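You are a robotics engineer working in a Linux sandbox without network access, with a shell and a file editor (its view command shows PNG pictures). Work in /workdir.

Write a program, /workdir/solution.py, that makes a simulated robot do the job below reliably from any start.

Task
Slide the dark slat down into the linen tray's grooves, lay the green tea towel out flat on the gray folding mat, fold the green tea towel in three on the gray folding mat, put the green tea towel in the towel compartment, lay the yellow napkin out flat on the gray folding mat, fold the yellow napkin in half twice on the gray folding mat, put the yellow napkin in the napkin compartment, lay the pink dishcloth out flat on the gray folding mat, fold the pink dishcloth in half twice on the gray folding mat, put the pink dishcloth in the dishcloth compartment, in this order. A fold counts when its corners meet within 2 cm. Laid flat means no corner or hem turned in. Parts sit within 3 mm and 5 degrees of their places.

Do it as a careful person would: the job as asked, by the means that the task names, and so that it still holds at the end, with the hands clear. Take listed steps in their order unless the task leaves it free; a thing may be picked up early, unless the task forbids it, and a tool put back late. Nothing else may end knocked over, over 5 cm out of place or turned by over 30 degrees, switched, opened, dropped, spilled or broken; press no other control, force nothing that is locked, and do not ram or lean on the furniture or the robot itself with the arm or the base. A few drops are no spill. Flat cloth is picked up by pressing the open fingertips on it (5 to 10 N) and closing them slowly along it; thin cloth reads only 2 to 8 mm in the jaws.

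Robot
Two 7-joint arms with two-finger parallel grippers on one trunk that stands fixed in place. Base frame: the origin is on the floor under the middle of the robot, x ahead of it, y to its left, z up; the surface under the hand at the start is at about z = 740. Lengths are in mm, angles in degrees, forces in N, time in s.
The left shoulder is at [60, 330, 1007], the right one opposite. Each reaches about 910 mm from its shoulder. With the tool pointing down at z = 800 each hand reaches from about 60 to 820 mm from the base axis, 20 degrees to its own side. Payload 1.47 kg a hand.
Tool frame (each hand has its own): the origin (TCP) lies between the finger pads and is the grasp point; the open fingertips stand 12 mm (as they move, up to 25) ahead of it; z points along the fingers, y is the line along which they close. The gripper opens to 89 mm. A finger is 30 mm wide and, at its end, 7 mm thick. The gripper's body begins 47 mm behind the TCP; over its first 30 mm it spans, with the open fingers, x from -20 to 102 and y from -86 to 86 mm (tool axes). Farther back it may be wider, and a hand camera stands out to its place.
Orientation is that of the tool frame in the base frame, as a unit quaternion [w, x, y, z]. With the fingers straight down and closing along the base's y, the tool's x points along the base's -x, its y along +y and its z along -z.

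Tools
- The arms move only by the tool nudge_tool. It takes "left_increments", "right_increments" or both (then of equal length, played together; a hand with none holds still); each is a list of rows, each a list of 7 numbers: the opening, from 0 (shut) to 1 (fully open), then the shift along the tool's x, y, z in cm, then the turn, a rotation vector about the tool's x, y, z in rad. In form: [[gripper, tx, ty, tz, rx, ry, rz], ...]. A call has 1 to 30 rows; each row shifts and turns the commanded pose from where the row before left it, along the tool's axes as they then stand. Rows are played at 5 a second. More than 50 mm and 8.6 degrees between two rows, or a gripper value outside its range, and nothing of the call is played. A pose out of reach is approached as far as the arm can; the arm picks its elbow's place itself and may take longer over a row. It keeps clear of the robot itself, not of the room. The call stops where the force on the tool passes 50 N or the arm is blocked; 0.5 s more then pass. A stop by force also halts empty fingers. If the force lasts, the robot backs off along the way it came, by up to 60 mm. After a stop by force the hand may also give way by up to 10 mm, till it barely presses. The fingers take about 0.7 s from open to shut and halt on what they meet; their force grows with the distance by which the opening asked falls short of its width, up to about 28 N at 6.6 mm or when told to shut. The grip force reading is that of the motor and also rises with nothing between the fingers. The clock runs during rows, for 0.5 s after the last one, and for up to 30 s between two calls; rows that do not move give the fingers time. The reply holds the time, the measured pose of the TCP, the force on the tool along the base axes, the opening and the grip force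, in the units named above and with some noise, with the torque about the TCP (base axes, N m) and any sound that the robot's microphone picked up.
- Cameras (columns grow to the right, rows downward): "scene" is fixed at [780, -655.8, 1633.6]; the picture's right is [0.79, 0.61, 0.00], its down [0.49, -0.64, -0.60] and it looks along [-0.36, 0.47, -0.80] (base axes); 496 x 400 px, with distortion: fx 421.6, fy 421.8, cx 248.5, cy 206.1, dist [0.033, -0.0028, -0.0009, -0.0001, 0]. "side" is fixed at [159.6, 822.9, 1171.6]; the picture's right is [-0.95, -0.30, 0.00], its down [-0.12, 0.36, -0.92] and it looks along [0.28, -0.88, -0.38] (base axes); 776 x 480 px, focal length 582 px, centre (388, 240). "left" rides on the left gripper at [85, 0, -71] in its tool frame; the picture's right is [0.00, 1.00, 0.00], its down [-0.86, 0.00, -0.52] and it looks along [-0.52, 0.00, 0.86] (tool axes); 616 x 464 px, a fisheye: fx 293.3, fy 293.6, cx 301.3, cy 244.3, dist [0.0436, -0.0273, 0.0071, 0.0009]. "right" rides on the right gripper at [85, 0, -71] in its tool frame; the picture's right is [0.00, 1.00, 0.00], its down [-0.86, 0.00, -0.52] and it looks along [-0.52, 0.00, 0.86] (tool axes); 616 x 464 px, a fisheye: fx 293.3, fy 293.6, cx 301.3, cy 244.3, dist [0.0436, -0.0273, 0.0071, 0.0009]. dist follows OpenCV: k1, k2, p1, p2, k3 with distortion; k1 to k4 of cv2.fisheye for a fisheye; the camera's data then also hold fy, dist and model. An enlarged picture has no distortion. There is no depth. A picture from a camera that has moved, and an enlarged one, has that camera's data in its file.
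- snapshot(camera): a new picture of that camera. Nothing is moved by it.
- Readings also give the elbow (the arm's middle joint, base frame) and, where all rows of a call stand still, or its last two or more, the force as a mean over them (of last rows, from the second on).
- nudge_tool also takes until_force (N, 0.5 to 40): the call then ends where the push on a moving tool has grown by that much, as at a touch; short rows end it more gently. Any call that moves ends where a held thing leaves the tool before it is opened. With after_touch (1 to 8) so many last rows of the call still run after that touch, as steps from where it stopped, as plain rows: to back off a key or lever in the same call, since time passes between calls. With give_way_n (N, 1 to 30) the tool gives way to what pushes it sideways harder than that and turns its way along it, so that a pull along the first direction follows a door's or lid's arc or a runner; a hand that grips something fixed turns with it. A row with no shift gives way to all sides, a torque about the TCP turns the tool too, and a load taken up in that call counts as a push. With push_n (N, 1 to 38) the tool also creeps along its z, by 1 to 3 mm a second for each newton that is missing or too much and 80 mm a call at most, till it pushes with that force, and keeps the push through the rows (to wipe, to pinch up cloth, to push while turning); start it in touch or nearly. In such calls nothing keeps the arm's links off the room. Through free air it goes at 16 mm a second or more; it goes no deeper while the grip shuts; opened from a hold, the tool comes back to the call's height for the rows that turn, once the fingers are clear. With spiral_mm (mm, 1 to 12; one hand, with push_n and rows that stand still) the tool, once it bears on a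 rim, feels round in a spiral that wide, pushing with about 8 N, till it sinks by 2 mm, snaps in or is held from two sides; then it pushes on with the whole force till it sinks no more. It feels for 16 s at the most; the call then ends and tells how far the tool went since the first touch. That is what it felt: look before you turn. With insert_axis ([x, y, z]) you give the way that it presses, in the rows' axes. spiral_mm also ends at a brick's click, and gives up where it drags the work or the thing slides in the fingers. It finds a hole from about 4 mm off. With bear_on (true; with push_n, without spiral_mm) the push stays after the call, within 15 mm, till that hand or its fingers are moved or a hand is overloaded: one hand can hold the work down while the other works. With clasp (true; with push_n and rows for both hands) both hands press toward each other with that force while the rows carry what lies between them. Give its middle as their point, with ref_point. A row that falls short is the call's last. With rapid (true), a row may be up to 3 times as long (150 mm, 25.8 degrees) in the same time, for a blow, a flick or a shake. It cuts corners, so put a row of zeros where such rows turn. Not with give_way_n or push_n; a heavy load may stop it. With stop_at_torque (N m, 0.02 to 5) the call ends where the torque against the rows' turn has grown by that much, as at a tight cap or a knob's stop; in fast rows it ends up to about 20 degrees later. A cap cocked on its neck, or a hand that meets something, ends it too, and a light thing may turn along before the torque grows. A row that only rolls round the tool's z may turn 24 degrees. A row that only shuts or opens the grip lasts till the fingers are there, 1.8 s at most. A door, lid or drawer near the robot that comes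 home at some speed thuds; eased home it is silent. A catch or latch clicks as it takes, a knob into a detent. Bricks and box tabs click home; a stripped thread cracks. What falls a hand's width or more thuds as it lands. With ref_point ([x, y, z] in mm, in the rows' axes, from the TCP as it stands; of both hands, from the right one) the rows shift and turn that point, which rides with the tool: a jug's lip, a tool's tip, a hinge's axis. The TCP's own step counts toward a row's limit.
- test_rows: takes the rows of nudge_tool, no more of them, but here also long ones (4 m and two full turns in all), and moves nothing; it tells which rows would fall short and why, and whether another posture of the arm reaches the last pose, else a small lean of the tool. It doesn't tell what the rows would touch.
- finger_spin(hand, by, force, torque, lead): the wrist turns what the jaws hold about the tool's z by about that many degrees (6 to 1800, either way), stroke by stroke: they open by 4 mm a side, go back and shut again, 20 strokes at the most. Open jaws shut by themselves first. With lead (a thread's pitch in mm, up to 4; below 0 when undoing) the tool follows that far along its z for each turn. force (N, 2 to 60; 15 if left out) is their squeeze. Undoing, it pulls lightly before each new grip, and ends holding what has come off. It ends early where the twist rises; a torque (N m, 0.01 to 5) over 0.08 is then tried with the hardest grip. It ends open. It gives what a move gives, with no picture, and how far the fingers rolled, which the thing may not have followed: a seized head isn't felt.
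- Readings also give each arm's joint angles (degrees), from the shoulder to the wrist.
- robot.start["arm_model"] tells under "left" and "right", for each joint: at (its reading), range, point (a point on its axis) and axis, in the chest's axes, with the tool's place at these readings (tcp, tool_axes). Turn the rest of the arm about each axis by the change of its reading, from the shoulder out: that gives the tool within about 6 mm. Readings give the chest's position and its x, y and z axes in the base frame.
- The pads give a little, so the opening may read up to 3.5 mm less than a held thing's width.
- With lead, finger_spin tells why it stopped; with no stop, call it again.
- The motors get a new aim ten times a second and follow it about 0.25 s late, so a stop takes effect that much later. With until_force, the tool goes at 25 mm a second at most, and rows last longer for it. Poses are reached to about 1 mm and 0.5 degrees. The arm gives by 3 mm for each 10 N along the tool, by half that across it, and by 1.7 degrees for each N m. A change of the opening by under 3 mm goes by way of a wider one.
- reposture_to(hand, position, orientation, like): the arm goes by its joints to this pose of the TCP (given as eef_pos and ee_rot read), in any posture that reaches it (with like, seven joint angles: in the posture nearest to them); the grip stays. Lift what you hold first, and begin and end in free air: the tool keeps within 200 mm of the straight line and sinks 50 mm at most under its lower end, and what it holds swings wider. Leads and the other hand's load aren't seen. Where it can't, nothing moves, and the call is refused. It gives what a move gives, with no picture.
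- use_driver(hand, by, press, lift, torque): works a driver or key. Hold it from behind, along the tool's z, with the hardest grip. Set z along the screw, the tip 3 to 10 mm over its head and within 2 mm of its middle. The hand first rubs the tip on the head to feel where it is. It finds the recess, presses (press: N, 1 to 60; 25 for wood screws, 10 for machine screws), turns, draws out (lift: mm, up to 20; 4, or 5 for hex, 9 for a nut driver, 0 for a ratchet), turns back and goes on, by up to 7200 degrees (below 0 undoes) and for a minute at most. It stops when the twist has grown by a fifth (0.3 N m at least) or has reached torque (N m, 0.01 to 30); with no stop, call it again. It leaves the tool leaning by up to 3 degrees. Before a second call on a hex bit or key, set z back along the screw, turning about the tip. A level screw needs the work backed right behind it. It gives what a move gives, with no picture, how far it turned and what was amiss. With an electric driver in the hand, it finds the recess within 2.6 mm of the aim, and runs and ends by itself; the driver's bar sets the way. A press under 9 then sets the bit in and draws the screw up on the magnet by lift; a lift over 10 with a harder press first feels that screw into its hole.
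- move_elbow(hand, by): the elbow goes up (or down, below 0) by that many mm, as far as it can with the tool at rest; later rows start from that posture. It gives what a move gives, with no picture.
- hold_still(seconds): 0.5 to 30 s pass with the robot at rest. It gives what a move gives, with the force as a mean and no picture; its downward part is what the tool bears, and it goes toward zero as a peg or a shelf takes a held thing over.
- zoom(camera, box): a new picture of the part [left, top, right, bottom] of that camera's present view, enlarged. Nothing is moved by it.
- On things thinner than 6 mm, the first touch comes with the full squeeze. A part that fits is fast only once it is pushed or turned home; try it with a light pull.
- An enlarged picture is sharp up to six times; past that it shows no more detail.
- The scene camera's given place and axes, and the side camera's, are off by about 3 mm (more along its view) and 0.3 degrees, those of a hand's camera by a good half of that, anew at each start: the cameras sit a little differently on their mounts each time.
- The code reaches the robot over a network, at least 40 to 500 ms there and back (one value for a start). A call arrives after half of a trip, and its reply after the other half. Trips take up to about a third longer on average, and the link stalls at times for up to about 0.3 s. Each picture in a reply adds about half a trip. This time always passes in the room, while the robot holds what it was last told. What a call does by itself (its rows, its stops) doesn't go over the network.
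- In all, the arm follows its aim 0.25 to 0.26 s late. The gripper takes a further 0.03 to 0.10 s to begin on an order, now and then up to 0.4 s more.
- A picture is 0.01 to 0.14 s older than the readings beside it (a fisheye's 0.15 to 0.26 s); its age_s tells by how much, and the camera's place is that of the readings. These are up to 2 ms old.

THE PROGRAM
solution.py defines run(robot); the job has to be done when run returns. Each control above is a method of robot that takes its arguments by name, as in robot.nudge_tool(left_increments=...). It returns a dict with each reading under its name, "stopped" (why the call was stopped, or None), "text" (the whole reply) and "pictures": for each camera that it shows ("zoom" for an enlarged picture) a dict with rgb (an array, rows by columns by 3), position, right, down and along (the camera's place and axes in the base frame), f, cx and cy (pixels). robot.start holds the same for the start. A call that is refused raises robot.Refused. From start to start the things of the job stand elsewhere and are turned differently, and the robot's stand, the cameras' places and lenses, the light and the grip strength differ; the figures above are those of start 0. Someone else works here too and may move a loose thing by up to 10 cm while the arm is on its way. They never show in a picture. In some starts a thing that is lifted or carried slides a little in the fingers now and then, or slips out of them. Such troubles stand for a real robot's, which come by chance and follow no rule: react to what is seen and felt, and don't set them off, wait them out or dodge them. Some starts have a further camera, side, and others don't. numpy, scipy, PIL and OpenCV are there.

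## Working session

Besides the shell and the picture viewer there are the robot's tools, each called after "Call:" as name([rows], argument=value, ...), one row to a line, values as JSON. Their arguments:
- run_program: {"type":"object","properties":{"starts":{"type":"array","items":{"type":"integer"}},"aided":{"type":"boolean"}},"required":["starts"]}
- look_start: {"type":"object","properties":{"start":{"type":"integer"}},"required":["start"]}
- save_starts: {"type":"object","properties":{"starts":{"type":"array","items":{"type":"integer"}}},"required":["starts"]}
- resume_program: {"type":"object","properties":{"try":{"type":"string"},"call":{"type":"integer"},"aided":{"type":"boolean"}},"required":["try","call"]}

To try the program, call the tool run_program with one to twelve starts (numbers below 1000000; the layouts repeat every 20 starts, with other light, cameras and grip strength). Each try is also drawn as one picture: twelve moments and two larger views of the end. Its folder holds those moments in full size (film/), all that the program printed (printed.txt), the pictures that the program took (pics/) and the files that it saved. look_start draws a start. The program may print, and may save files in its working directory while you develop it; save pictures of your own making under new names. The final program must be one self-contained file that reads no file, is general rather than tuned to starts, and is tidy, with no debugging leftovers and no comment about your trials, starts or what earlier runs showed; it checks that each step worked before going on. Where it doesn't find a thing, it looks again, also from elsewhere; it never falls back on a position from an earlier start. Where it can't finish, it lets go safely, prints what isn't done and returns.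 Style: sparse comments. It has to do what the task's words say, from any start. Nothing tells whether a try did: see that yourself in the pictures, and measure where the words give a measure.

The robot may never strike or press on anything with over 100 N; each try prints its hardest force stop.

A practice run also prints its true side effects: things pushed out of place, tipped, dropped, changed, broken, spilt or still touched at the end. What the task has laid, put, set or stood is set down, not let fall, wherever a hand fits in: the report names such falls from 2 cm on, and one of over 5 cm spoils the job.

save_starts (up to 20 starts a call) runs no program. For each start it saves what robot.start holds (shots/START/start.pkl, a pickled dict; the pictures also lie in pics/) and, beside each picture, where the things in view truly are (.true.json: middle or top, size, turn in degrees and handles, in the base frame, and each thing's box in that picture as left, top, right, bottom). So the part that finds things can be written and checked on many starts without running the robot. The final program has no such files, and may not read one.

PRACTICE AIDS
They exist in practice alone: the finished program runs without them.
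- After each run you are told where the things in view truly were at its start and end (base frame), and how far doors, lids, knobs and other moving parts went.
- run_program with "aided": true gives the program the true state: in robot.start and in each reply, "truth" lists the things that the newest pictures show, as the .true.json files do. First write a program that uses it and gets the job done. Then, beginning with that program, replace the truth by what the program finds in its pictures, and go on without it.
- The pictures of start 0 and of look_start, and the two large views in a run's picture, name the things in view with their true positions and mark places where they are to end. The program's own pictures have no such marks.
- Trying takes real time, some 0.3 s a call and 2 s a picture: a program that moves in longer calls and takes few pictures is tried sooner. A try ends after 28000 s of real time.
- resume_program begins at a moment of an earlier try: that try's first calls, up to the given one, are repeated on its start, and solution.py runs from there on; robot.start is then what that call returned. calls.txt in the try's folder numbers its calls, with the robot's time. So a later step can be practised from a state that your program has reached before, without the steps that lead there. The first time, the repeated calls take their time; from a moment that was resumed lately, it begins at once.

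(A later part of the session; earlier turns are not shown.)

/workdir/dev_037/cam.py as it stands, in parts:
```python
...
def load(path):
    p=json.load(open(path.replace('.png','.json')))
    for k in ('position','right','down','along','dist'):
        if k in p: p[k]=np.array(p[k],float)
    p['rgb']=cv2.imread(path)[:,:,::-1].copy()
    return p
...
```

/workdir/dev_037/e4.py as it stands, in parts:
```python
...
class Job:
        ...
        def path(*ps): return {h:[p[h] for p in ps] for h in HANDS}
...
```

View /tmp/o.png

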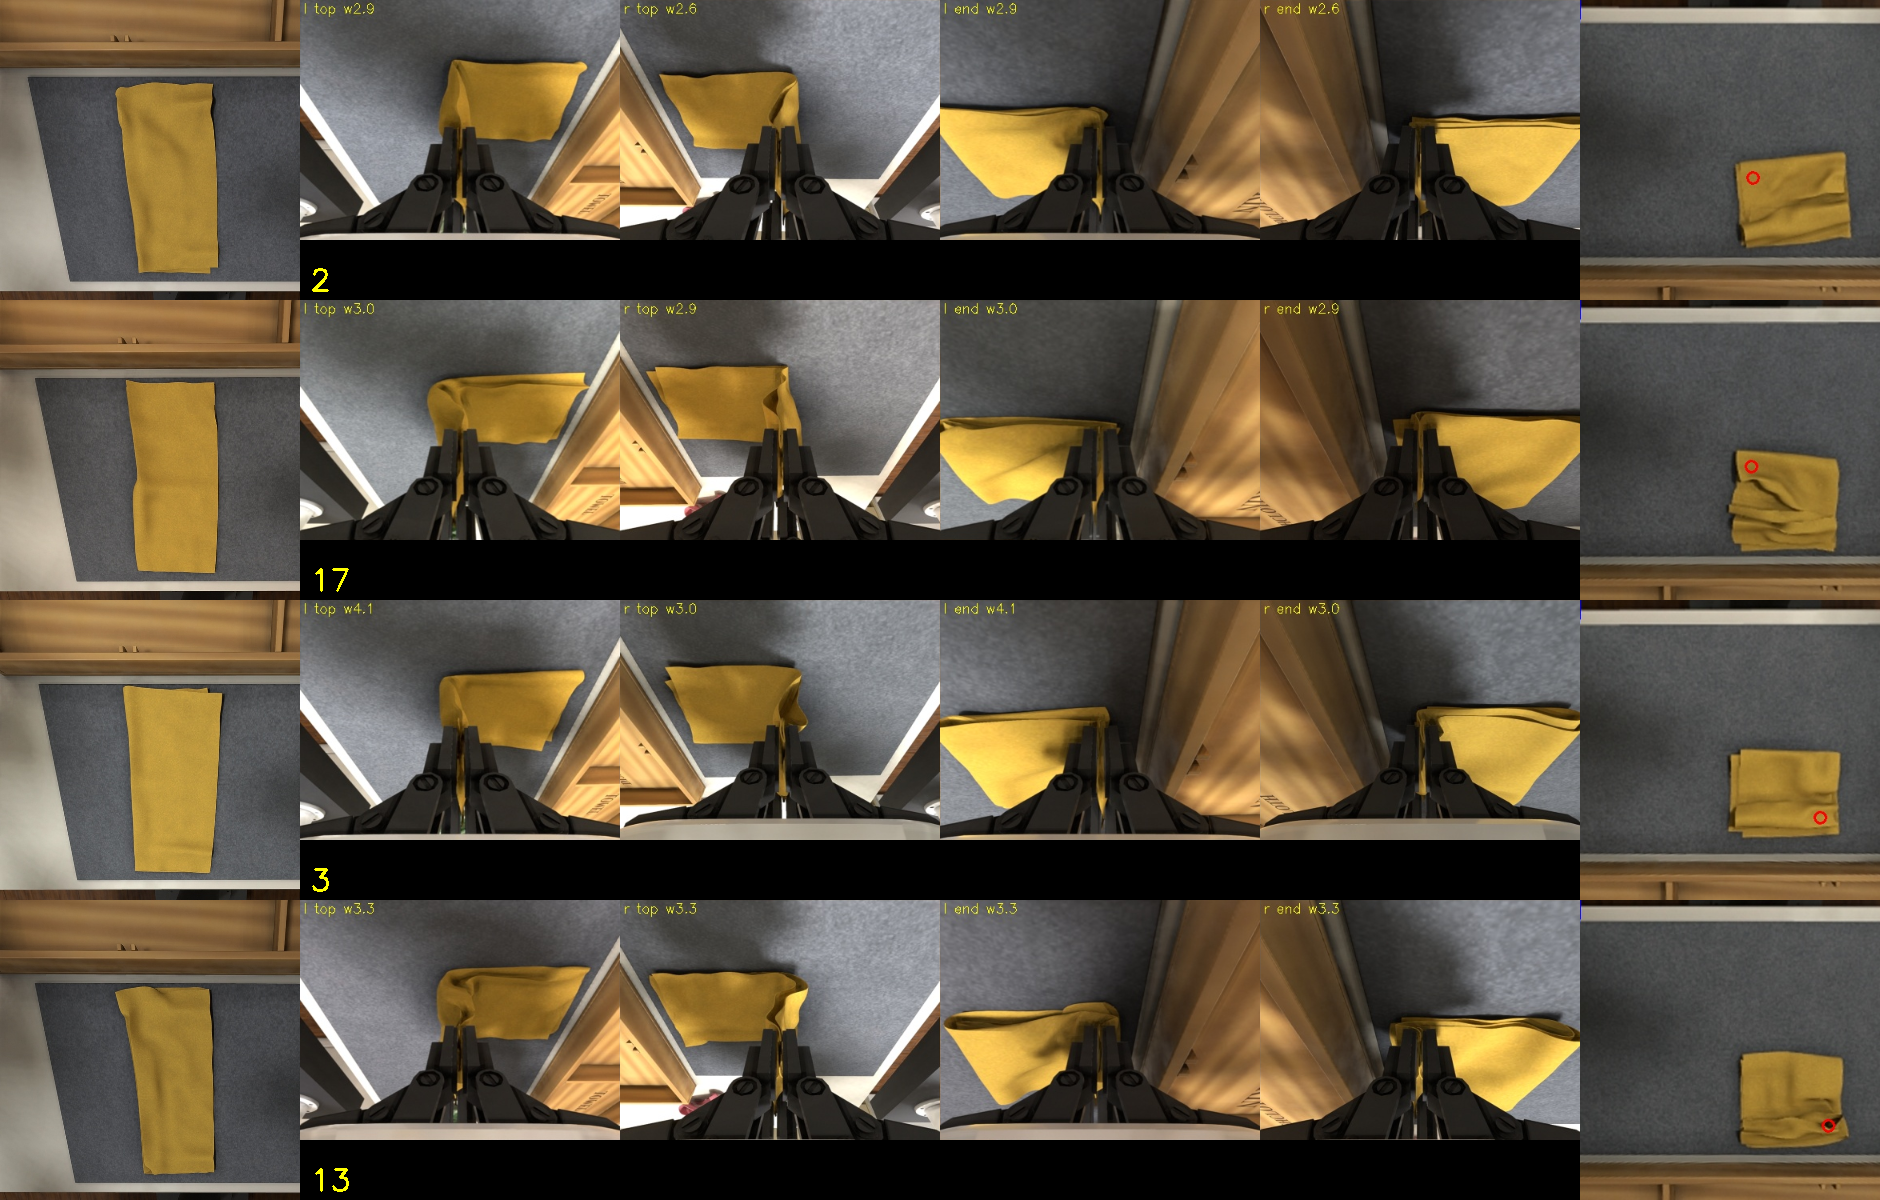

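View /tmp/o2.png

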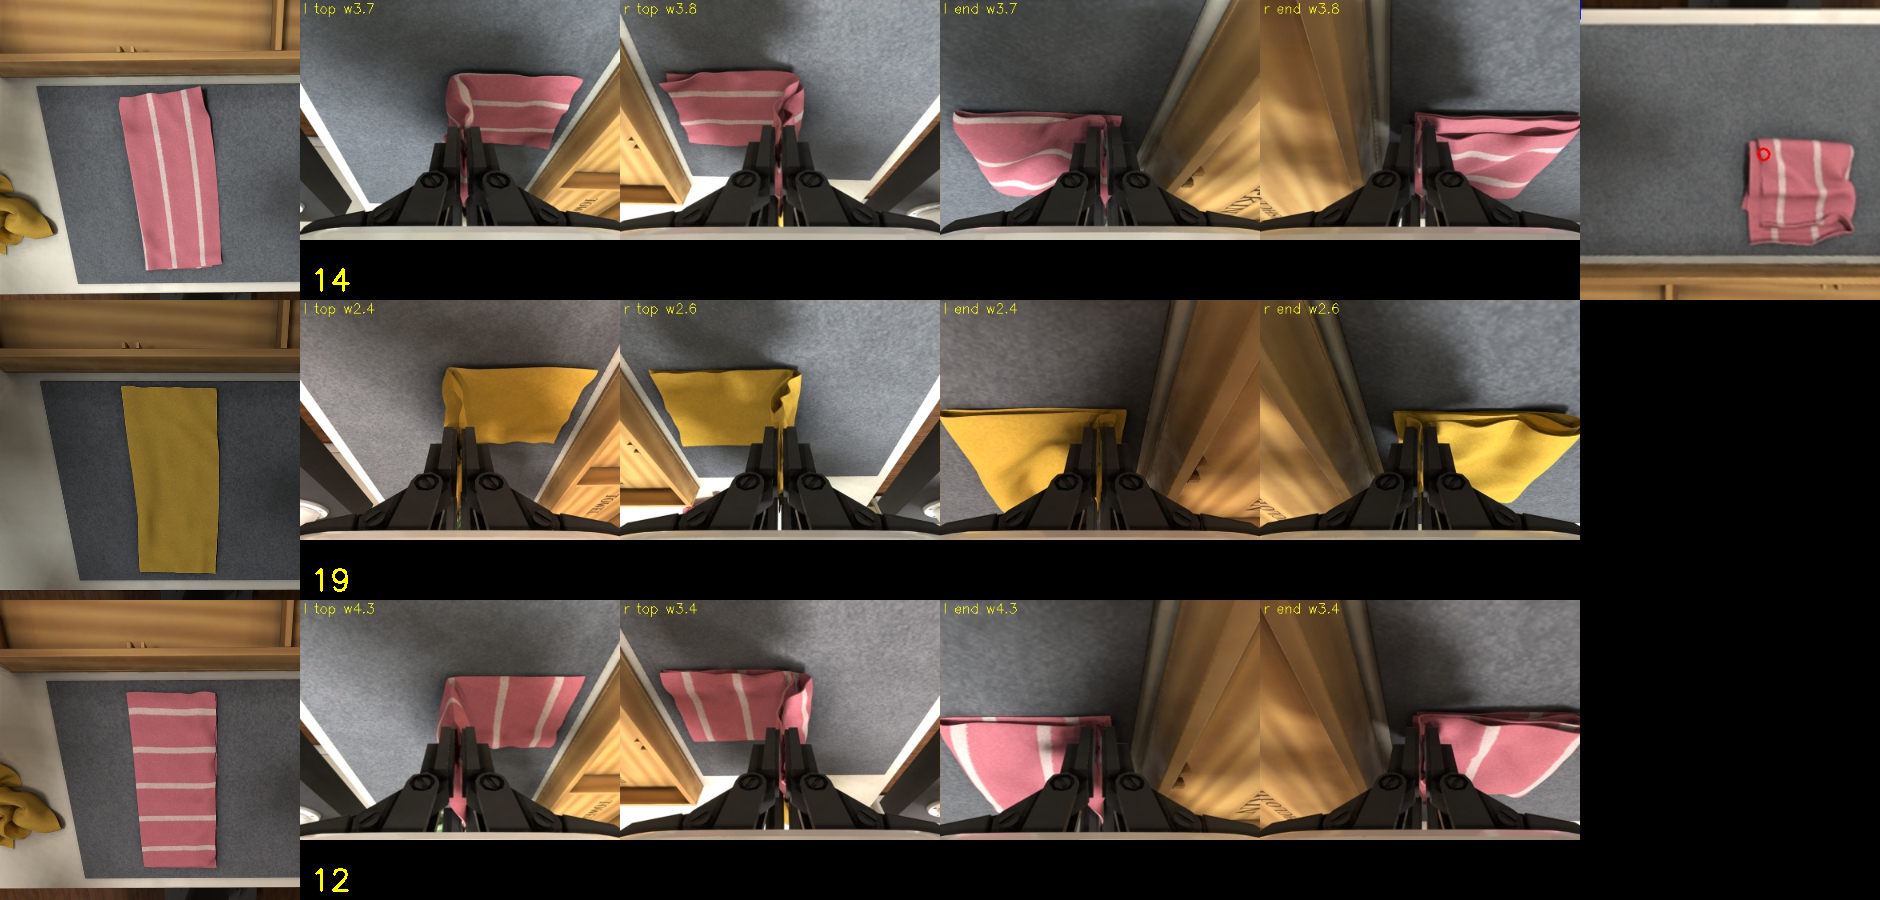

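```bash
cd /workdir; for s in 2 19 12; do ls runs/040_start$s/pics | tail -30 | tr '\n' ' '; echo; done; grep -A14 "STATE yellow 1" runs/040_start2/log.txt | cut -c1-260; grep -n "" runs/040_start2/log.txt | sed -n '/STATE yellow 1/,/STATE yellow None/p' | cut -c1-240 | tail -16
```

```text
055_right.json 055_right.png 056_zoom.json 056_zoom.png 065_zoom.json 065_zoom.png 066_zoom.json 066_zoom.png 068_zoom.json 068_zoom.png 069_zoom.json 069_zoom.png 075_right.json 075_right.png 091_right.json 091_right.png 107_right.json 107_right.png 120_right.json 120_right.png 134_right.json 134_right.png 147_right.json 147_right.png 154_right.json 154_right.png 161_right.json 161_right.png 167_right.json 167_right.png 
073_right.json 073_right.png 087_right.json 087_right.png 100_right.json 100_right.png 107_right.json 107_right.png 116_right.json 116_right.png 123_right.json 123_right.png 137_right.json 137_right.png 144_right.json 144_right.png 156_right.json 156_right.png 157_zoom.json 157_zoom.png 163_zoom.json 163_zoom.png 164_zoom.json 164_zoom.png 167_zoom.json 167_zoom.png 168_zoom.json 168_zoom.png 172_right.json 172_right.png 
055_right.json 055_right.png 073_right.json 073_right.png 088_right.json 088_right.png 102_right.json 102_right.png 116_right.json 116_right.png 129_right.json 129_right.png 143_right.json 143_right.png 150_right.json 150_right.png 160_right.json 160_right.png 161_zoom.json 161_zoom.png 168_zoom.json 168_zoom.png 169_zoom.json 169_zoom.png 171_zoom.json 171_zoom.png 172_zoom.json 172_zoom.png 176_right.json 176_right.png 
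STATE yellow 1 82
SAVE 3 edge 16
  84.4 n5 l [296, 32, 836, 270, 4, -6, 53] err [-3.8, 0.7, 0.4, 0.1] F [0.2, 0.7, -0.2] w 53.6 q [10, -17, 43, 151, 21, 36, 126] | r [296, -56, 836, -270, 4, 6, 53] err [1.5, 0.9, 0.7, -0.1] F [0.0, -1.6, -0.1] w 53.7 q [-14, -34, 65, 152, 46, 46, 105] 
  86.5 n7 l [296, 32, 745, 270, 4, -6, 53] err [-1.0, 2.0, 0.8, -0.1] F [0.2, -0.4, 1.3] w 53.6 q [3, 6, 46, 154, -13, 15, 150] | r [296, -56, 745, -270, 4, 6, 53] err [1.7, -0.2, -0.1, 0.0] F [-0.1, -0.1, -0.2] w 53.3 q [-44, -18, 102, 154, 50, 22, 102] 
  87.7 n3 l [296, 32, 743, 270, 4, -6, 53] err [-1.0, 1.6, 1.4, -0.1] F [0.3, -0.5, 1.7] w 53.6 q [4, 6, 45, 154, -14, 15, 151] | r [296, -56, 743, -270, 4, 6, 53] err [2.1, -0.5, 1.1, -0.1] F [-1.2, -1.6, 5.6] w 54.1 q [-45, -18, 103, 154, 50, 23, 102] 
  89.0 n3 l [296, 32, 741, 270, 4, -6, 53] err [-1.7, 1.5, 2.3, -0.2] F [-2.0, 2.8, 11.0] w 54.7 q [4, 7, 45, 154, -14, 16, 151] | r [296, -56, 743, -270, 4, 6, 53] err [2.1, -0.5, 1.1, -0.1] F [-1.3, -1.3, 5.7] w 54.1 q [-46, -18, 103, 154, 50, 23, 102] 
PRESS [('left', np.float64(11.0)), ('right', np.float64(5.7))]
  91.8 n11 l [324, 32, 754, 270, 4, -6, 0] err [0.1, 2.5, 0.2, -0.1] F [0.1, -0.0, 0.4] w 2.9 q [2, 7, 44, 151, -12, 18, 147] | r [324, -56, 754, -270, 4, 6, 0] err [2.0, -1.2, -0.5, 0.0] F [-0.1, 0.1, 0.3] w 2.6 q [-51, -19, 103, 151, 49, 25, 99] 
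PINCH [('left', 2.9), ('right', 2.6)]
  94.5 n10 l [415, 36, 845, 271, 0, -6, 0] err [-0.8, 1.3, -0.0, -0.2] F [0.6, 0.7, 0.2] w 2.9 q [-8, 4, 46, 132, 2, 41, 127] | r [416, -52, 845, -269, 0, 6, 0] err [2.6, 0.5, 0.6, -0.3] F [-0.2, 0.0, -0.6] w 2.6 q [-64, -16, 98, 131, 29, 46, 104] 
  97.4 n9 l [523, 40, 756, 272, 0, -6, 0] err [0.0, 1.8, 0.4, -0.1] F [-0.2, -0.2, 0.8] w 2.9 q [-1, 32, 33, 114, -20, 37, 134] | r [526, -48, 756, -268, 0, 6, 0] err [0.5, 0.2, 0.7, -0.1] F [-0.9, -0.3, 0.8] w 2.6 q [-105, -41, 129, 110, 50, 50, 85] 
  99.5 n4 l [523, 40, 749, 272, 0, -6, 0] err [0.1, 0.4, 4.9, -0.3] F [-0.6, 0.5, 6.8] w 2.9 q [0, 32, 32, 114, -20, 36, 135] | r [526, -48, 749, -268, 0, 6, 0] err [0.8, 0.5, 1.4, -0.1] F [-0.5, 0.3, 1.1] w 2.6 q [-105, -42, 130, 110, 51, 49, 84] 
  100.7 n3 l [523, 40, 749, 272, 0, -6, 0] err [0.0, 0.4, 4.9, -0.3] F [-0.5, 0.3, 6.8] w 2.9 q [0, 32, 32, 114, -20, 36, 135] | r [526, -48, 747, -268, 0, 6, 0] err [0.8, 0.4, 2.6, -0.0] F [-0.2, 0.5, 2.9] w 2.6 q [-105, -42, 130, 110, 51, 49, 84] 
PRESS [('left', np.float64(6.8)), ('right', np.float64(2.9))]
  103.1 n9 l [497, 40, 827, 272, 0, -6, 48] err [-1.2, -0.2, 0.5, -0.1] F [-0.4, -0.2, -0.4] w 47.6 q [-5, 20, 39, 118, -11, 44, 131] | r [500, -48, 824, -268, 0, 6, 48] err [-0.4, -0.8, 1.4, -0.1] F [0.6, 0.1, -0.3] w 47.7 q [-94, -30, 120, 116, 41, 53, 91] 
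66:  89.0 n3 l [296, 32, 741, 270, 4, -6, 53] err [-1.7, 1.5, 2.3, -0.2] F [-2.0, 2.8, 11.0] w 54.7 q [4, 7, 45, 154, -14, 16, 151] | r [296, -56, 743, -270, 4, 6, 53] err [2.1, -0.5, 1.1, -0.1] F [-1.3, -1.3, 5.7] w 54.1 q [-46, -18, 103, 
67:PRESS [('left', np.float64(11.0)), ('right', np.float64(5.7))]
68:  91.8 n11 l [324, 32, 754, 270, 4, -6, 0] err [0.1, 2.5, 0.2, -0.1] F [0.1, -0.0, 0.4] w 2.9 q [2, 7, 44, 151, -12, 18, 147] | r [324, -56, 754, -270, 4, 6, 0] err [2.0, -1.2, -0.5, 0.0] F [-0.1, 0.1, 0.3] w 2.6 q [-51, -19, 103, 151, 4
69:PINCH [('left', 2.9), ('right', 2.6)]
70:  94.5 n10 l [415, 36, 845, 271, 0, -6, 0] err [-0.8, 1.3, -0.0, -0.2] F [0.6, 0.7, 0.2] w 2.9 q [-8, 4, 46, 132, 2, 41, 127] | r [416, -52, 845, -269, 0, 6, 0] err [2.6, 0.5, 0.6, -0.3] F [-0.2, 0.0, -0.6] w 2.6 q [-64, -16, 98, 131, 29
71:  97.4 n9 l [523, 40, 756, 272, 0, -6, 0] err [0.0, 1.8, 0.4, -0.1] F [-0.2, -0.2, 0.8] w 2.9 q [-1, 32, 33, 114, -20, 37, 134] | r [526, -48, 756, -268, 0, 6, 0] err [0.5, 0.2, 0.7, -0.1] F [-0.9, -0.3, 0.8] w 2.6 q [-105, -41, 129, 110
72:  99.5 n4 l [523, 40, 749, 272, 0, -6, 0] err [0.1, 0.4, 4.9, -0.3] F [-0.6, 0.5, 6.8] w 2.9 q [0, 32, 32, 114, -20, 36, 135] | r [526, -48, 749, -268, 0, 6, 0] err [0.8, 0.5, 1.4, -0.1] F [-0.5, 0.3, 1.1] w 2.6 q [-105, -42, 130, 110, 5
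73:  100.7 n3 l [523, 40, 749, 272, 0, -6, 0] err [0.0, 0.4, 4.9, -0.3] F [-0.5, 0.3, 6.8] w 2.9 q [0, 32, 32, 114, -20, 36, 135] | r [526, -48, 747, -268, 0, 6, 0] err [0.8, 0.4, 2.6, -0.0] F [-0.2, 0.5, 2.9] w 2.6 q [-105, -42, 130, 110, 
74:PRESS [('left', np.float64(6.8)), ('right', np.float64(2.9))]
75:  103.1 n9 l [497, 40, 827, 272, 0, -6, 48] err [-1.2, -0.2, 0.5, -0.1] F [-0.4, -0.2, -0.4] w 47.6 q [-5, 20, 39, 118, -11, 44, 131] | r [500, -48, 824, -268, 0, 6, 48] err [-0.4, -0.8, 1.4, -0.1] F [0.6, 0.1, -0.3] w 47.7 q [-94, -30, 
76:  105.5 n7 r [333, -70, 1040, -180, 12, 0, 89] err [2.8, 0.9, 0.3, 0.0] F [0.3, 0.1, 0.2] w 88.9 q [-5, -38, 40, 129, 18, 72, 27] | l [400, 290, 980, 180, 0, 0, 48] err [2.0, 1.0, 1.0, -0.5] F [0.2, 0.3, -1.2] w 47.6 q [-18, -28, 20, 135
77:LOOK yellow area 14566.0 True [136. 106. 134. 107.] misfit 4.9 [3. 4. 5. 2.] [479.   3.] yaw 6
78:TRAY [ 4.1 -0. ] -0.0 0.99
79:EXCESS 2 [  5.1 -24.8   3.4 -24.3]
80:EXCESS 1 [-125.9  -24.8 -127.6  -24.3]
81:STATE yellow None 106
```

```bash
cd /workdir; cat dev/p1_rig.py
```

```text
import itertools
import math
from typing import NamedTuple

import cv2
import numpy as np
from scipy import ndimage, optimize
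from scipy.spatial.transform import Rotation

HANDS = ("left", "right")
SIDE = {"left": 1, "right": -1}
OTHER = {"left": "right", "right": "left"}
SHOULDER = {"left": np.array([60.0, 330.0, 1007.0]), "right": np.array([60.0, -330.0, 1007.0])}
FULL_OPEN = 89.0
TIP = 24.3  # shut fingertips ahead of the TCP
TABLE_Z = 740.0
MAT_Z = 743.0
TRAY_FLOOR = 746.0
RIM_Z = 782.0
MAT_SIZE = (290.0, 500.0, 3.0)
TRAY_SIZE = (192.0, 714.0, 42.0)
SLAT_SIZE = (174.0, 8.0, 50.0)
WALL = 8.0
CLOTHS = {"green": (416.0, 270.0), "yellow": (260.0, 260.0), "pink": (256.0, 256.0)}


def unit(v):
    v = np.asarray(v, float)
    return v / (np.linalg.norm(v) + 1e-12)


def heading(degrees):
    return np.array([math.cos(math.radians(degrees)), math.sin(math.radians(degrees))])


def bearing(v):
    return math.degrees(math.atan2(v[1], v[0]))


def perp(v):
    return np.array([-v[1], v[0]])


def dist(a, b):
    return float(np.linalg.norm(np.subtract(a, b)))


def wrap(degrees, period=360.0):
    return (degrees + period / 2) % period - period / 2


def tip_lead(width):
    """How much farther the fingertips stand out at this opening than when shut."""
    return math.sqrt(55.0 ** 2 - (width / 2 - 9.0) ** 2) - 54.26


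class Pose(NamedTuple):
    """Place of the shut fingertips, turn about the vertical, lean of the fingers, opening."""
    x: float
    y: float
    z: float
    yaw: float
    lx: float = 0.0
    ly: float = 0.0
    w: float = 0.0

    @property
    def xy(self):
        return np.array([self.x, self.y])

    @property
    def lean(self):
        return np.array([self.lx, self.ly])

    def but(self, xy=None, lean=None, up=0.0, **fields):
        if xy is not None:
            fields.update(x=xy[0], y=xy[1])
        if lean is not None:
            fields.update(lx=lean[0], ly=lean[1])
        fields["z"] = fields.get("z", self.z) + up
        return self._replace(**fields)

    def frame(self):
        c, s = heading(self.yaw)
        axes = cv2.Rodrigues(np.radians([self.ly, -self.lx, 0.0]))[0] @ [[-c, -s, 0], [-s, c, 0], [0, 0, -1]]
        return np.array(self[:3]) - TIP * axes[:, 2], axes


def pose_of(tcp, axes, width, near_yaw):
    z = axes[:, 2]
    lean = unit(z[:2]) * math.degrees(math.acos(np.clip(-z[2], -1, 1)))
    upright = Rotation.from_rotvec([-lean[1], lean[0], 0.0], degrees=True).as_matrix() @ axes
    yaw = near_yaw + wrap(bearing(-upright[:, 0]) - near_yaw)
    return Pose(*(tcp + TIP * z), yaw, *lean, width)


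def stretch_of(hand, pose):
    """Distance from the shoulder to the wrist at this pose."""
    tcp, axes = pose.frame()
    z = axes[:, 2]
    flange = tcp - 247.0 * z - SHOULDER[hand]
    along = flange @ z
    return math.hypot(along, np.linalg.norm(flange - along * z) - 76.0)


def reaching(hand, pose, axis=None):
    """The pose, leaning (only along axis, if given) so that the arm is neither overstretched nor doubled up."""
    away = unit(pose.xy - SHOULDER[hand][:2])
    if axis is not None:
        away = axis * np.sign(axis @ away)
    for _ in range(24):
        stretch = stretch_of(hand, pose)
        if stretch > 632:
            pose = pose.but(lean=pose.lean + 2 * away)
        elif stretch < 238 and pose.lean @ away > -23:
            pose = pose.but(lean=pose.lean - 2 * away)
        else:
            break
    return pose


def wrist_turn(hand, xy, yaw):
    """Roughly how far the last joint is from its middle, with the fingers pointing down."""
    return yaw - SIDE[hand] * 180.0 - bearing(np.subtract(xy, SHOULDER[hand][:2]))


class Setback(Exception):
    """A step went wrong in a way that a new look and a new try may mend."""


class Rig:
    """Moves the hands through waypoints and keeps their commanded poses."""

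    def __init__(self, robot):
        self.robot = robot
        self.last = robot.start
        self.aim = {}
        for h in HANDS:
            yaw = SIDE[h] * self.last[h + "_joint angles"][6] - wrist_turn(h, self.last[h + "_eef_pos"][:2], 0.0)
            self.aim[h] = Pose(0, 0, 0, yaw, w=self.width(h))
            self.aim[h] = self.measured(h)

    def width(self, hand):
        return self.last[hand + "_width"]

    def force(self, hand):
        return np.array(self.last.get(hand + "_mean force", self.last[hand + "_force"]), float)

    def measured(self, hand):
        w, x, y, z = self.last[hand + "_ee_rot"]
        return pose_of(np.array(self.last[hand + "_eef_pos"], float),
                       Rotation.from_quat([x, y, z, w]).as_matrix(), self.aim[hand].w, self.aim[hand].yaw)

    def plan(self, paths, step, turn, least):
        """Cuts the waypoints into poses, one a row, in step for both hands."""
        chain = {h: [self.aim[h]] for h in paths}
        for i in range(max(map(len, paths.values()))):
            ends = {h: (np.array(chain[h][-1], float), np.array(p[min(i, len(p) - 1)], float))
                    for h, p in paths.items()}
            pace = step[i] if isinstance(step, (list, tuple)) else step
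            count = least
            for a, b in ends.values():
                swing = abs(b[3] - a[3]) + dist(a[4:6], b[4:6])
                shift = dist(a[:3], b[:3]) + TIP * math.radians(dist(a[4:6], b[4:6]))
                count = max(count, math.ceil(shift / pace), math.ceil(swing / turn))
            for h, (a, b) in ends.items():
                chain[h] += [Pose(*(a + (b - a) * k / count)) for k in range(1, count + 1)]
        return chain

    @staticmethod
    def rows(chain):
        frames = [p.frame() for p in chain]
        return [[float(np.clip(p.w / FULL_OPEN, 0, 1)), *(r0.T @ (p1 - p0) / 10).tolist(),
                 *Rotation.from_matrix(r0.T @ r1).as_rotvec().tolist()]
                for p, (p0, r0), (p1, r1) in zip(chain[1:], frames, frames[1:])]

    def move(self, paths, step=45.0, turn=8.0, least=1, rest=0, **options):
        """Plays waypoints (a pose or a list for each hand); gives the reason if it ended early."""
        paths = {h: [reaching(h, q) for q in ([p] if isinstance(p, Pose) else p)] for h, p in paths.items()}
        chain = {h: c + c[-1:] * rest for h, c in self.plan(paths, step, turn, least).items()}
        for first in range(0, len(next(iter(chain.values()))) - 1, 30):
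            part = {h: c[first:first + 31] for h, c in chain.items()}
            self.last = self.robot.nudge_tool(**{h + "_increments": self.rows(c) for h, c in part.items()}, **options)
            why = self.last["stopped"]
            self.aim.update({h: c[-1] for h, c in part.items()})
            if not why and self.astray(part):
                self.trace(part, "astray")  # DEV
                self.last = self.robot.hold_still(seconds=0.6)
                if self.astray(part):
                    self.trace(part, "astray")  # DEV
                    self.aim.update({h: self.measured(h) for h in part if np.linalg.norm(self.force(h)) < 6})
                    return "a hand could not get to its place"
            self.trace(part, why)  # DEV
            if why:
                for h, c in part.items():
                    self.aim[h] = self.on_path(h, c) if "row's line" in why else self.measured(h)
                return why
        return None

    def on_path(self, hand, chain):
        steps = np.linspace(np.array(chain[:-1], float), np.array(chain[1:], float), 30).reshape(-1, 7)
        return Pose(*steps[np.argmin(np.linalg.norm(steps[:, :3] - self.measured(hand)[:3], axis=1))])

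    def astray(self, hands):
        return any(dist(self.measured(h)[:3], self.aim[h][:3]) > 14
                   or abs(self.measured(h).yaw - self.aim[h].yaw) > 6 for h in hands)

    def tidy_arm(self, hand):
        """Brings an elbow that has swung far round back to the top."""
        if abs(self.last[hand + "_joint angles"][2]) < 42:
            return
        p = self.aim[hand]
        tcp, axes = p.frame()
        x, y, z, w = Rotation.from_matrix(axes).as_quat()
        like = [-SIDE[hand] * bearing(p.xy - SHOULDER[hand][:2]), -20, 0, 130, 0, 70,
                SIDE[hand] * wrist_turn(hand, p.xy, p.yaw)]
        try:
            self.last = self.robot.reposture_to(hand=hand, position=tcp.tolist(), orientation=[w, x, y, z], like=like)
        except self.robot.Refused as e:
            log("REFUSED", e)  # DEV
            return
        self.trace({hand: [p]}, "reposture")  # DEV
        if self.astray([hand]):
            self.aim[hand] = self.measured(hand)

    def go(self, paths, **how):
        why = self.move(paths, **how)
        if why:
            raise Setback(why)

    def reach(self, hand, pose, step):
        """An exact move through free air: what the arm falls short is made up."""
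        for _ in range(3):
            self.go({hand: pose}, step=step, rest=1)
            self.aim[hand] = pose.but(**dict(zip("xyz", self.measured(hand))))
            if dist(self.aim[hand][:3], pose[:3]) < 0.9:
                break

    def travel(self, paths, rest=0):
        """A quick move of empty hands through free air."""
        self.go(paths, step=70.0, turn=20.0, rest=rest, rapid=True)
        for h in paths if rest else ():
            aim, seen = np.array(self.aim[h]), np.array(self.measured(h))
            if dist(aim[:3], seen[:3]) > 2.5 or dist(aim[3:6], seen[3:6]) > 0.7:
                self.aim[h] = Pose(*(aim + 0.8 * (seen - aim)))

    def snapshot(self, camera):
        return self.robot.snapshot(camera=camera)["pictures"][camera]

    def trace(self, part, why):  # DEV
        r = self.last  # DEV
        out = []  # DEV
        for h, c in part.items():  # DEV
            m = self.measured(h)  # DEV
            out.append("%s %s err %s F %s w %.1f q %s" % (h[0], np.round(c[-1]).astype(int).tolist(), np.round(np.subtract(m[:4], c[-1][:4]), 1).tolist(), self.force(h).round(1).tolist(), self.width(h), np.round(r[h + "_joint angles"]).astype(int).tolist()))  # DEV
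        log("  %.1f n%d" % (r["time_s"], len(c) - 1), " | ".join(out), (why or "") and "STOP " + why + " // " + " / ".join(l for l in r["text"].split("\n") if not l.startswith(("left_", "right_", "chest", "time"))))  # DEV


def log(*a):  # DEV
    LOG.write(" ".join(str(x) for x in a) + "\n"); LOG.flush()  # DEV
LOG = open("log.txt", "w")  # DEV
```

```bash
cd /workdir; cat > dev/after.py <<'E'
import sys,re,glob,json,cv2,numpy as np,os
# after.py run starts... : the raw picture right after the last/first film zooms, cropped on the cloth
run=sys.argv[1]; ims=[]
for s in sys.argv[2:]:
    fs=sorted(glob.glob(f'/workdir/runs/{run}_start{s}/pics/*.png'))
    kinds=[os.path.basename(f).split('_')[1][:-4] for f in fs]
    for i in range(4,len(fs)):
        if kinds[i]!='zoom' and kinds[i-4:i]==['zoom']*4:
            im=cv2.imread(fs[i]); c=json.load(open(fs[i][:-4]+'.json'))
            f=im.astype(float)+4; hsv=cv2.cvtColor(im,cv2.COLOR_BGR2HSV); m=(hsv[...,1]>90)&(hsv[...,2]>60); m[:150]=0; m[330:]=0; m[:,:150]=0; m[:,450:]=0
            n,l,st,ce=cv2.connectedComponentsWithStats(m.astype(np.uint8)); k=1+np.argmax(st[1:,4]); u,v=ce[k].astype(int)
            im=im[v-65:v+65,u-65:u+65]; im=np.clip(im*(215/np.percentile(im.max(2),95)),0,255).astype(np.uint8)
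            im=cv2.resize(im,(460,460),interpolation=cv2.INTER_CUBIC); cv2.putText(im,s,(5,20),0,0.7,(0,255,255),2); ims.append(im)
while len(ims)%4: ims.append(ims[0]*0)
cv2.imwrite('/tmp/o.png',np.vstack([np.hstack(ims[i:i+4]) for i in range(0,len(ims),4)]))
E
python3 dev/after.py 040 2 17 3 13 14 19 12
```

```text
Traceback (most recent call last):
  File "/workdir/dev/after.py", line 11, in <module>
    n,l,st,ce=cv2.connectedComponentsWithStats(m.astype(np.uint8)); k=1+np.argmax(st[1:,4]); u,v=ce[k].astype(int)
                                                                        ~~~~~~~~~^^^^^^^^^^
ValueError: attempt to get argmax of an empty sequence
```

View /tmp/o.png

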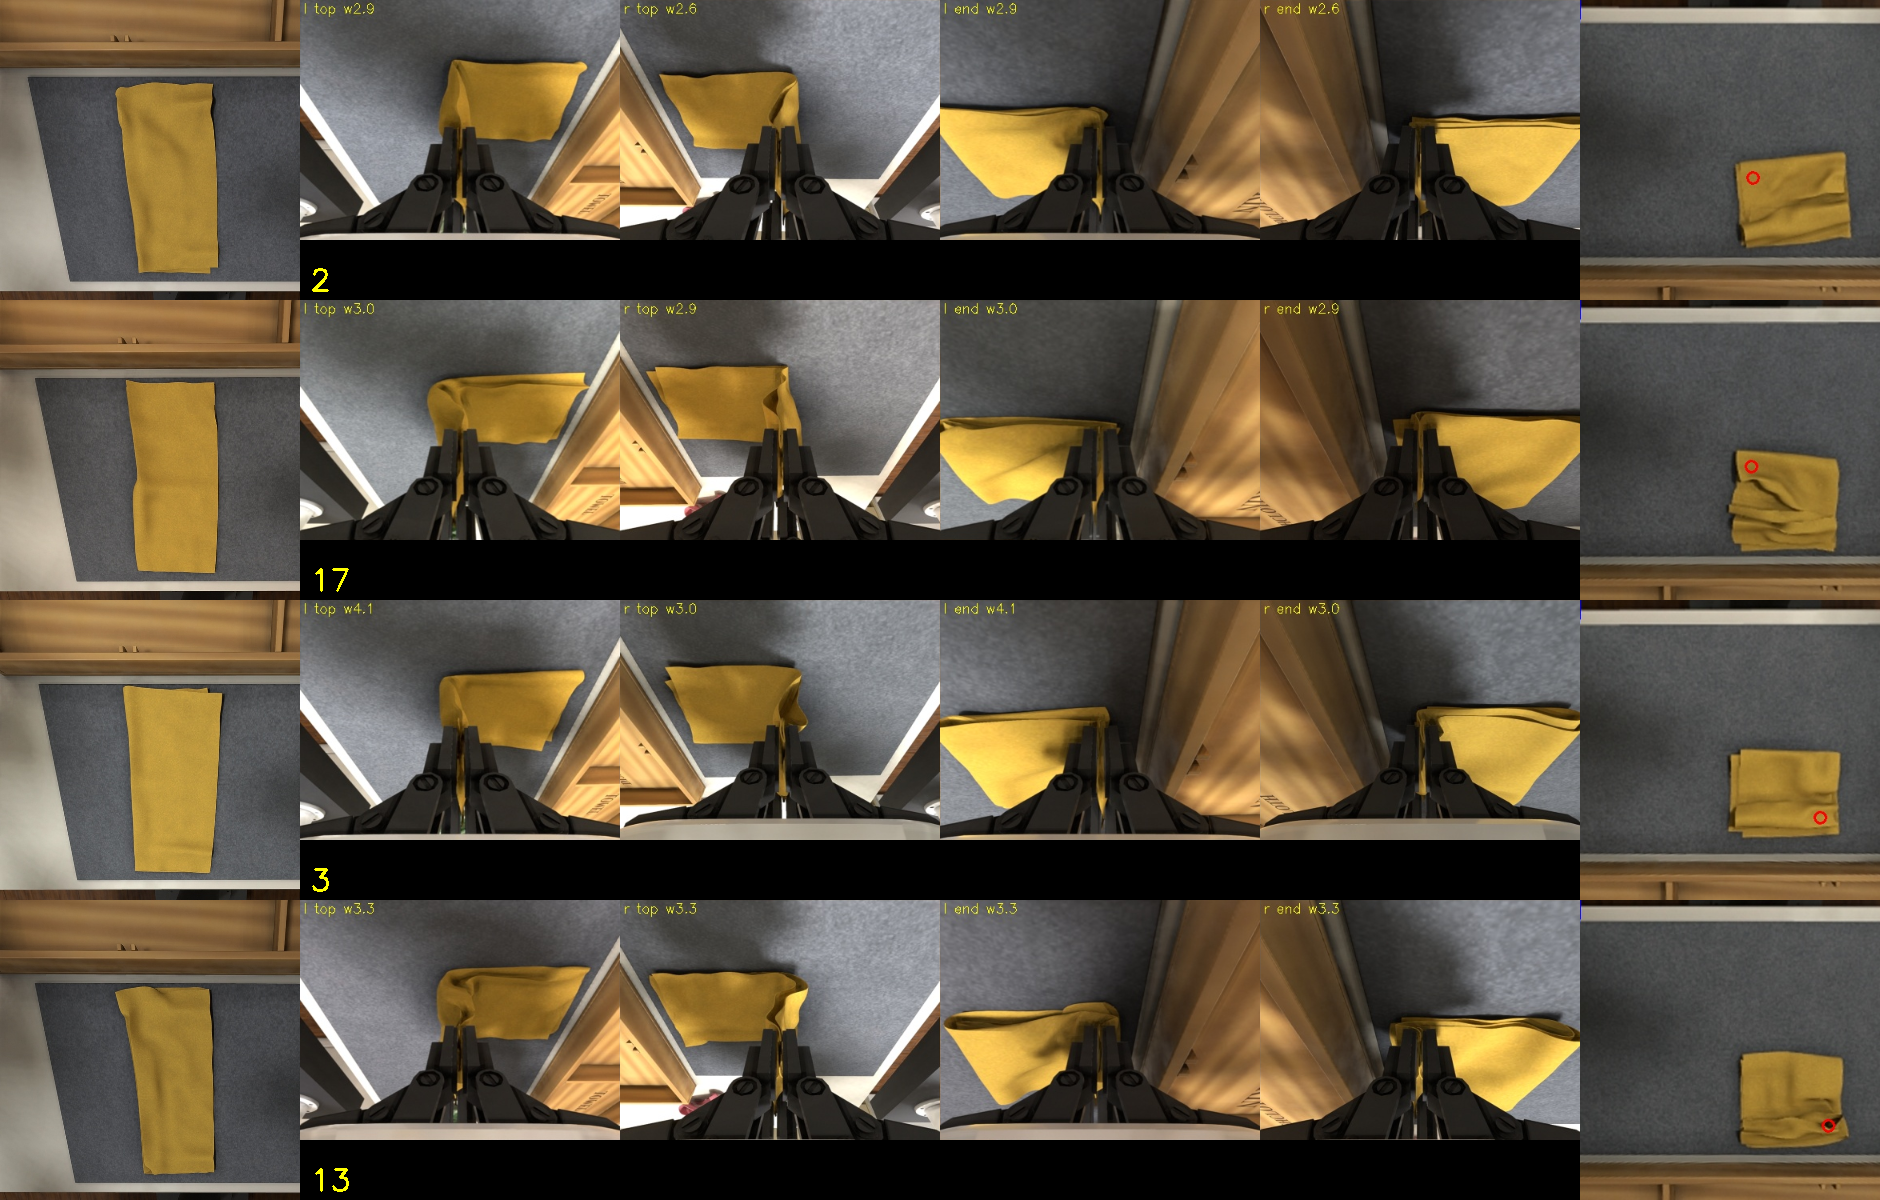

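```bash
cd /workdir; cat runs/040_start2/pics/075_right.json | head -c 600; cat > dev/after.py <<'E'
import sys,re,glob,json,cv2,numpy as np,os
run=sys.argv[1]; ims=[]
for s in sys.argv[2:]:
    fs=sorted(glob.glob(f'/workdir/runs/{run}_start{s}/pics/*.png'))
    kinds=[os.path.basename(f).split('_')[1][:-4] for f in fs]
    for i in range(4,len(fs)):
        if kinds[i]!='zoom' and kinds[i-4:i]==['zoom']*4:
            im=cv2.imread(fs[i]); u,v=270,205
            im=im[v-85:v+85,u-85:u+85]; im=np.clip(im*(215/np.percentile(im.max(2),95)),0,255).astype(np.uint8)
            im=cv2.resize(im,(460,460),interpolation=cv2.INTER_CUBIC); cv2.putText(im,s,(5,20),0,0.7,(0,255,255),2); ims.append(im)
while len(ims)%4: ims.append(ims[0]*0)
cv2.imwrite('/tmp/o.png',np.vstack([np.hstack(ims[i:i+4]) for i in range(0,len(ims),4)]))
E
python3 dev/after.py 040 2 17 3 13 14 19 12
```

```text
{"position": [399.9, -69.8, 1150.5], "right": [-0.0006, -1.0, -0.0005], "down": [-0.9456, 0.0005, 0.3255], "along": [-0.3255, 0.0007, -0.9456], "f": 293.3, "cx": 301.3, "cy": 244.3, "fy": 293.6, "dist": [0.0436, -0.0273, 0.0071, 0.0009], "model": "fisheye", "age_s": 0.2}
```

View /tmp/o.png

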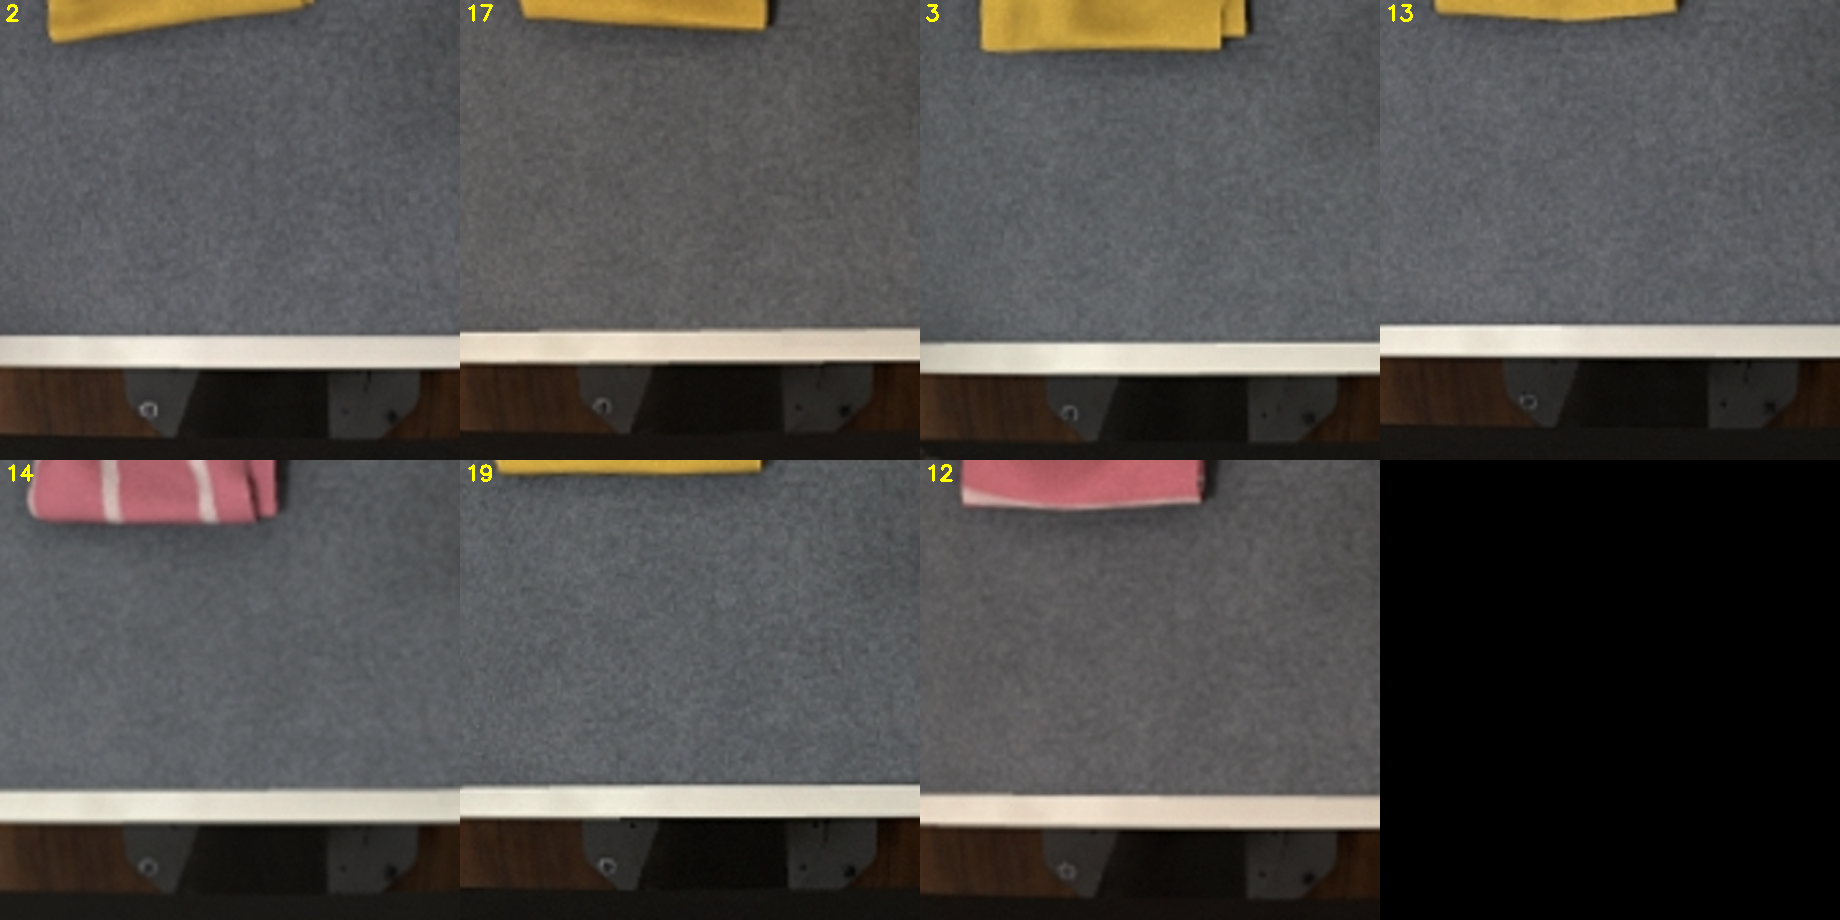

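```bash
cd /workdir; sed -i 's/u,v=270,205/u,v=245,92/; s/v-85:v+85,u-85:u+85/v-65:v+65,u-65:u+65/' dev/after.py; python3 dev/after.py 040 2 17 3 13 14 19 12
```

```text
(no output)
```

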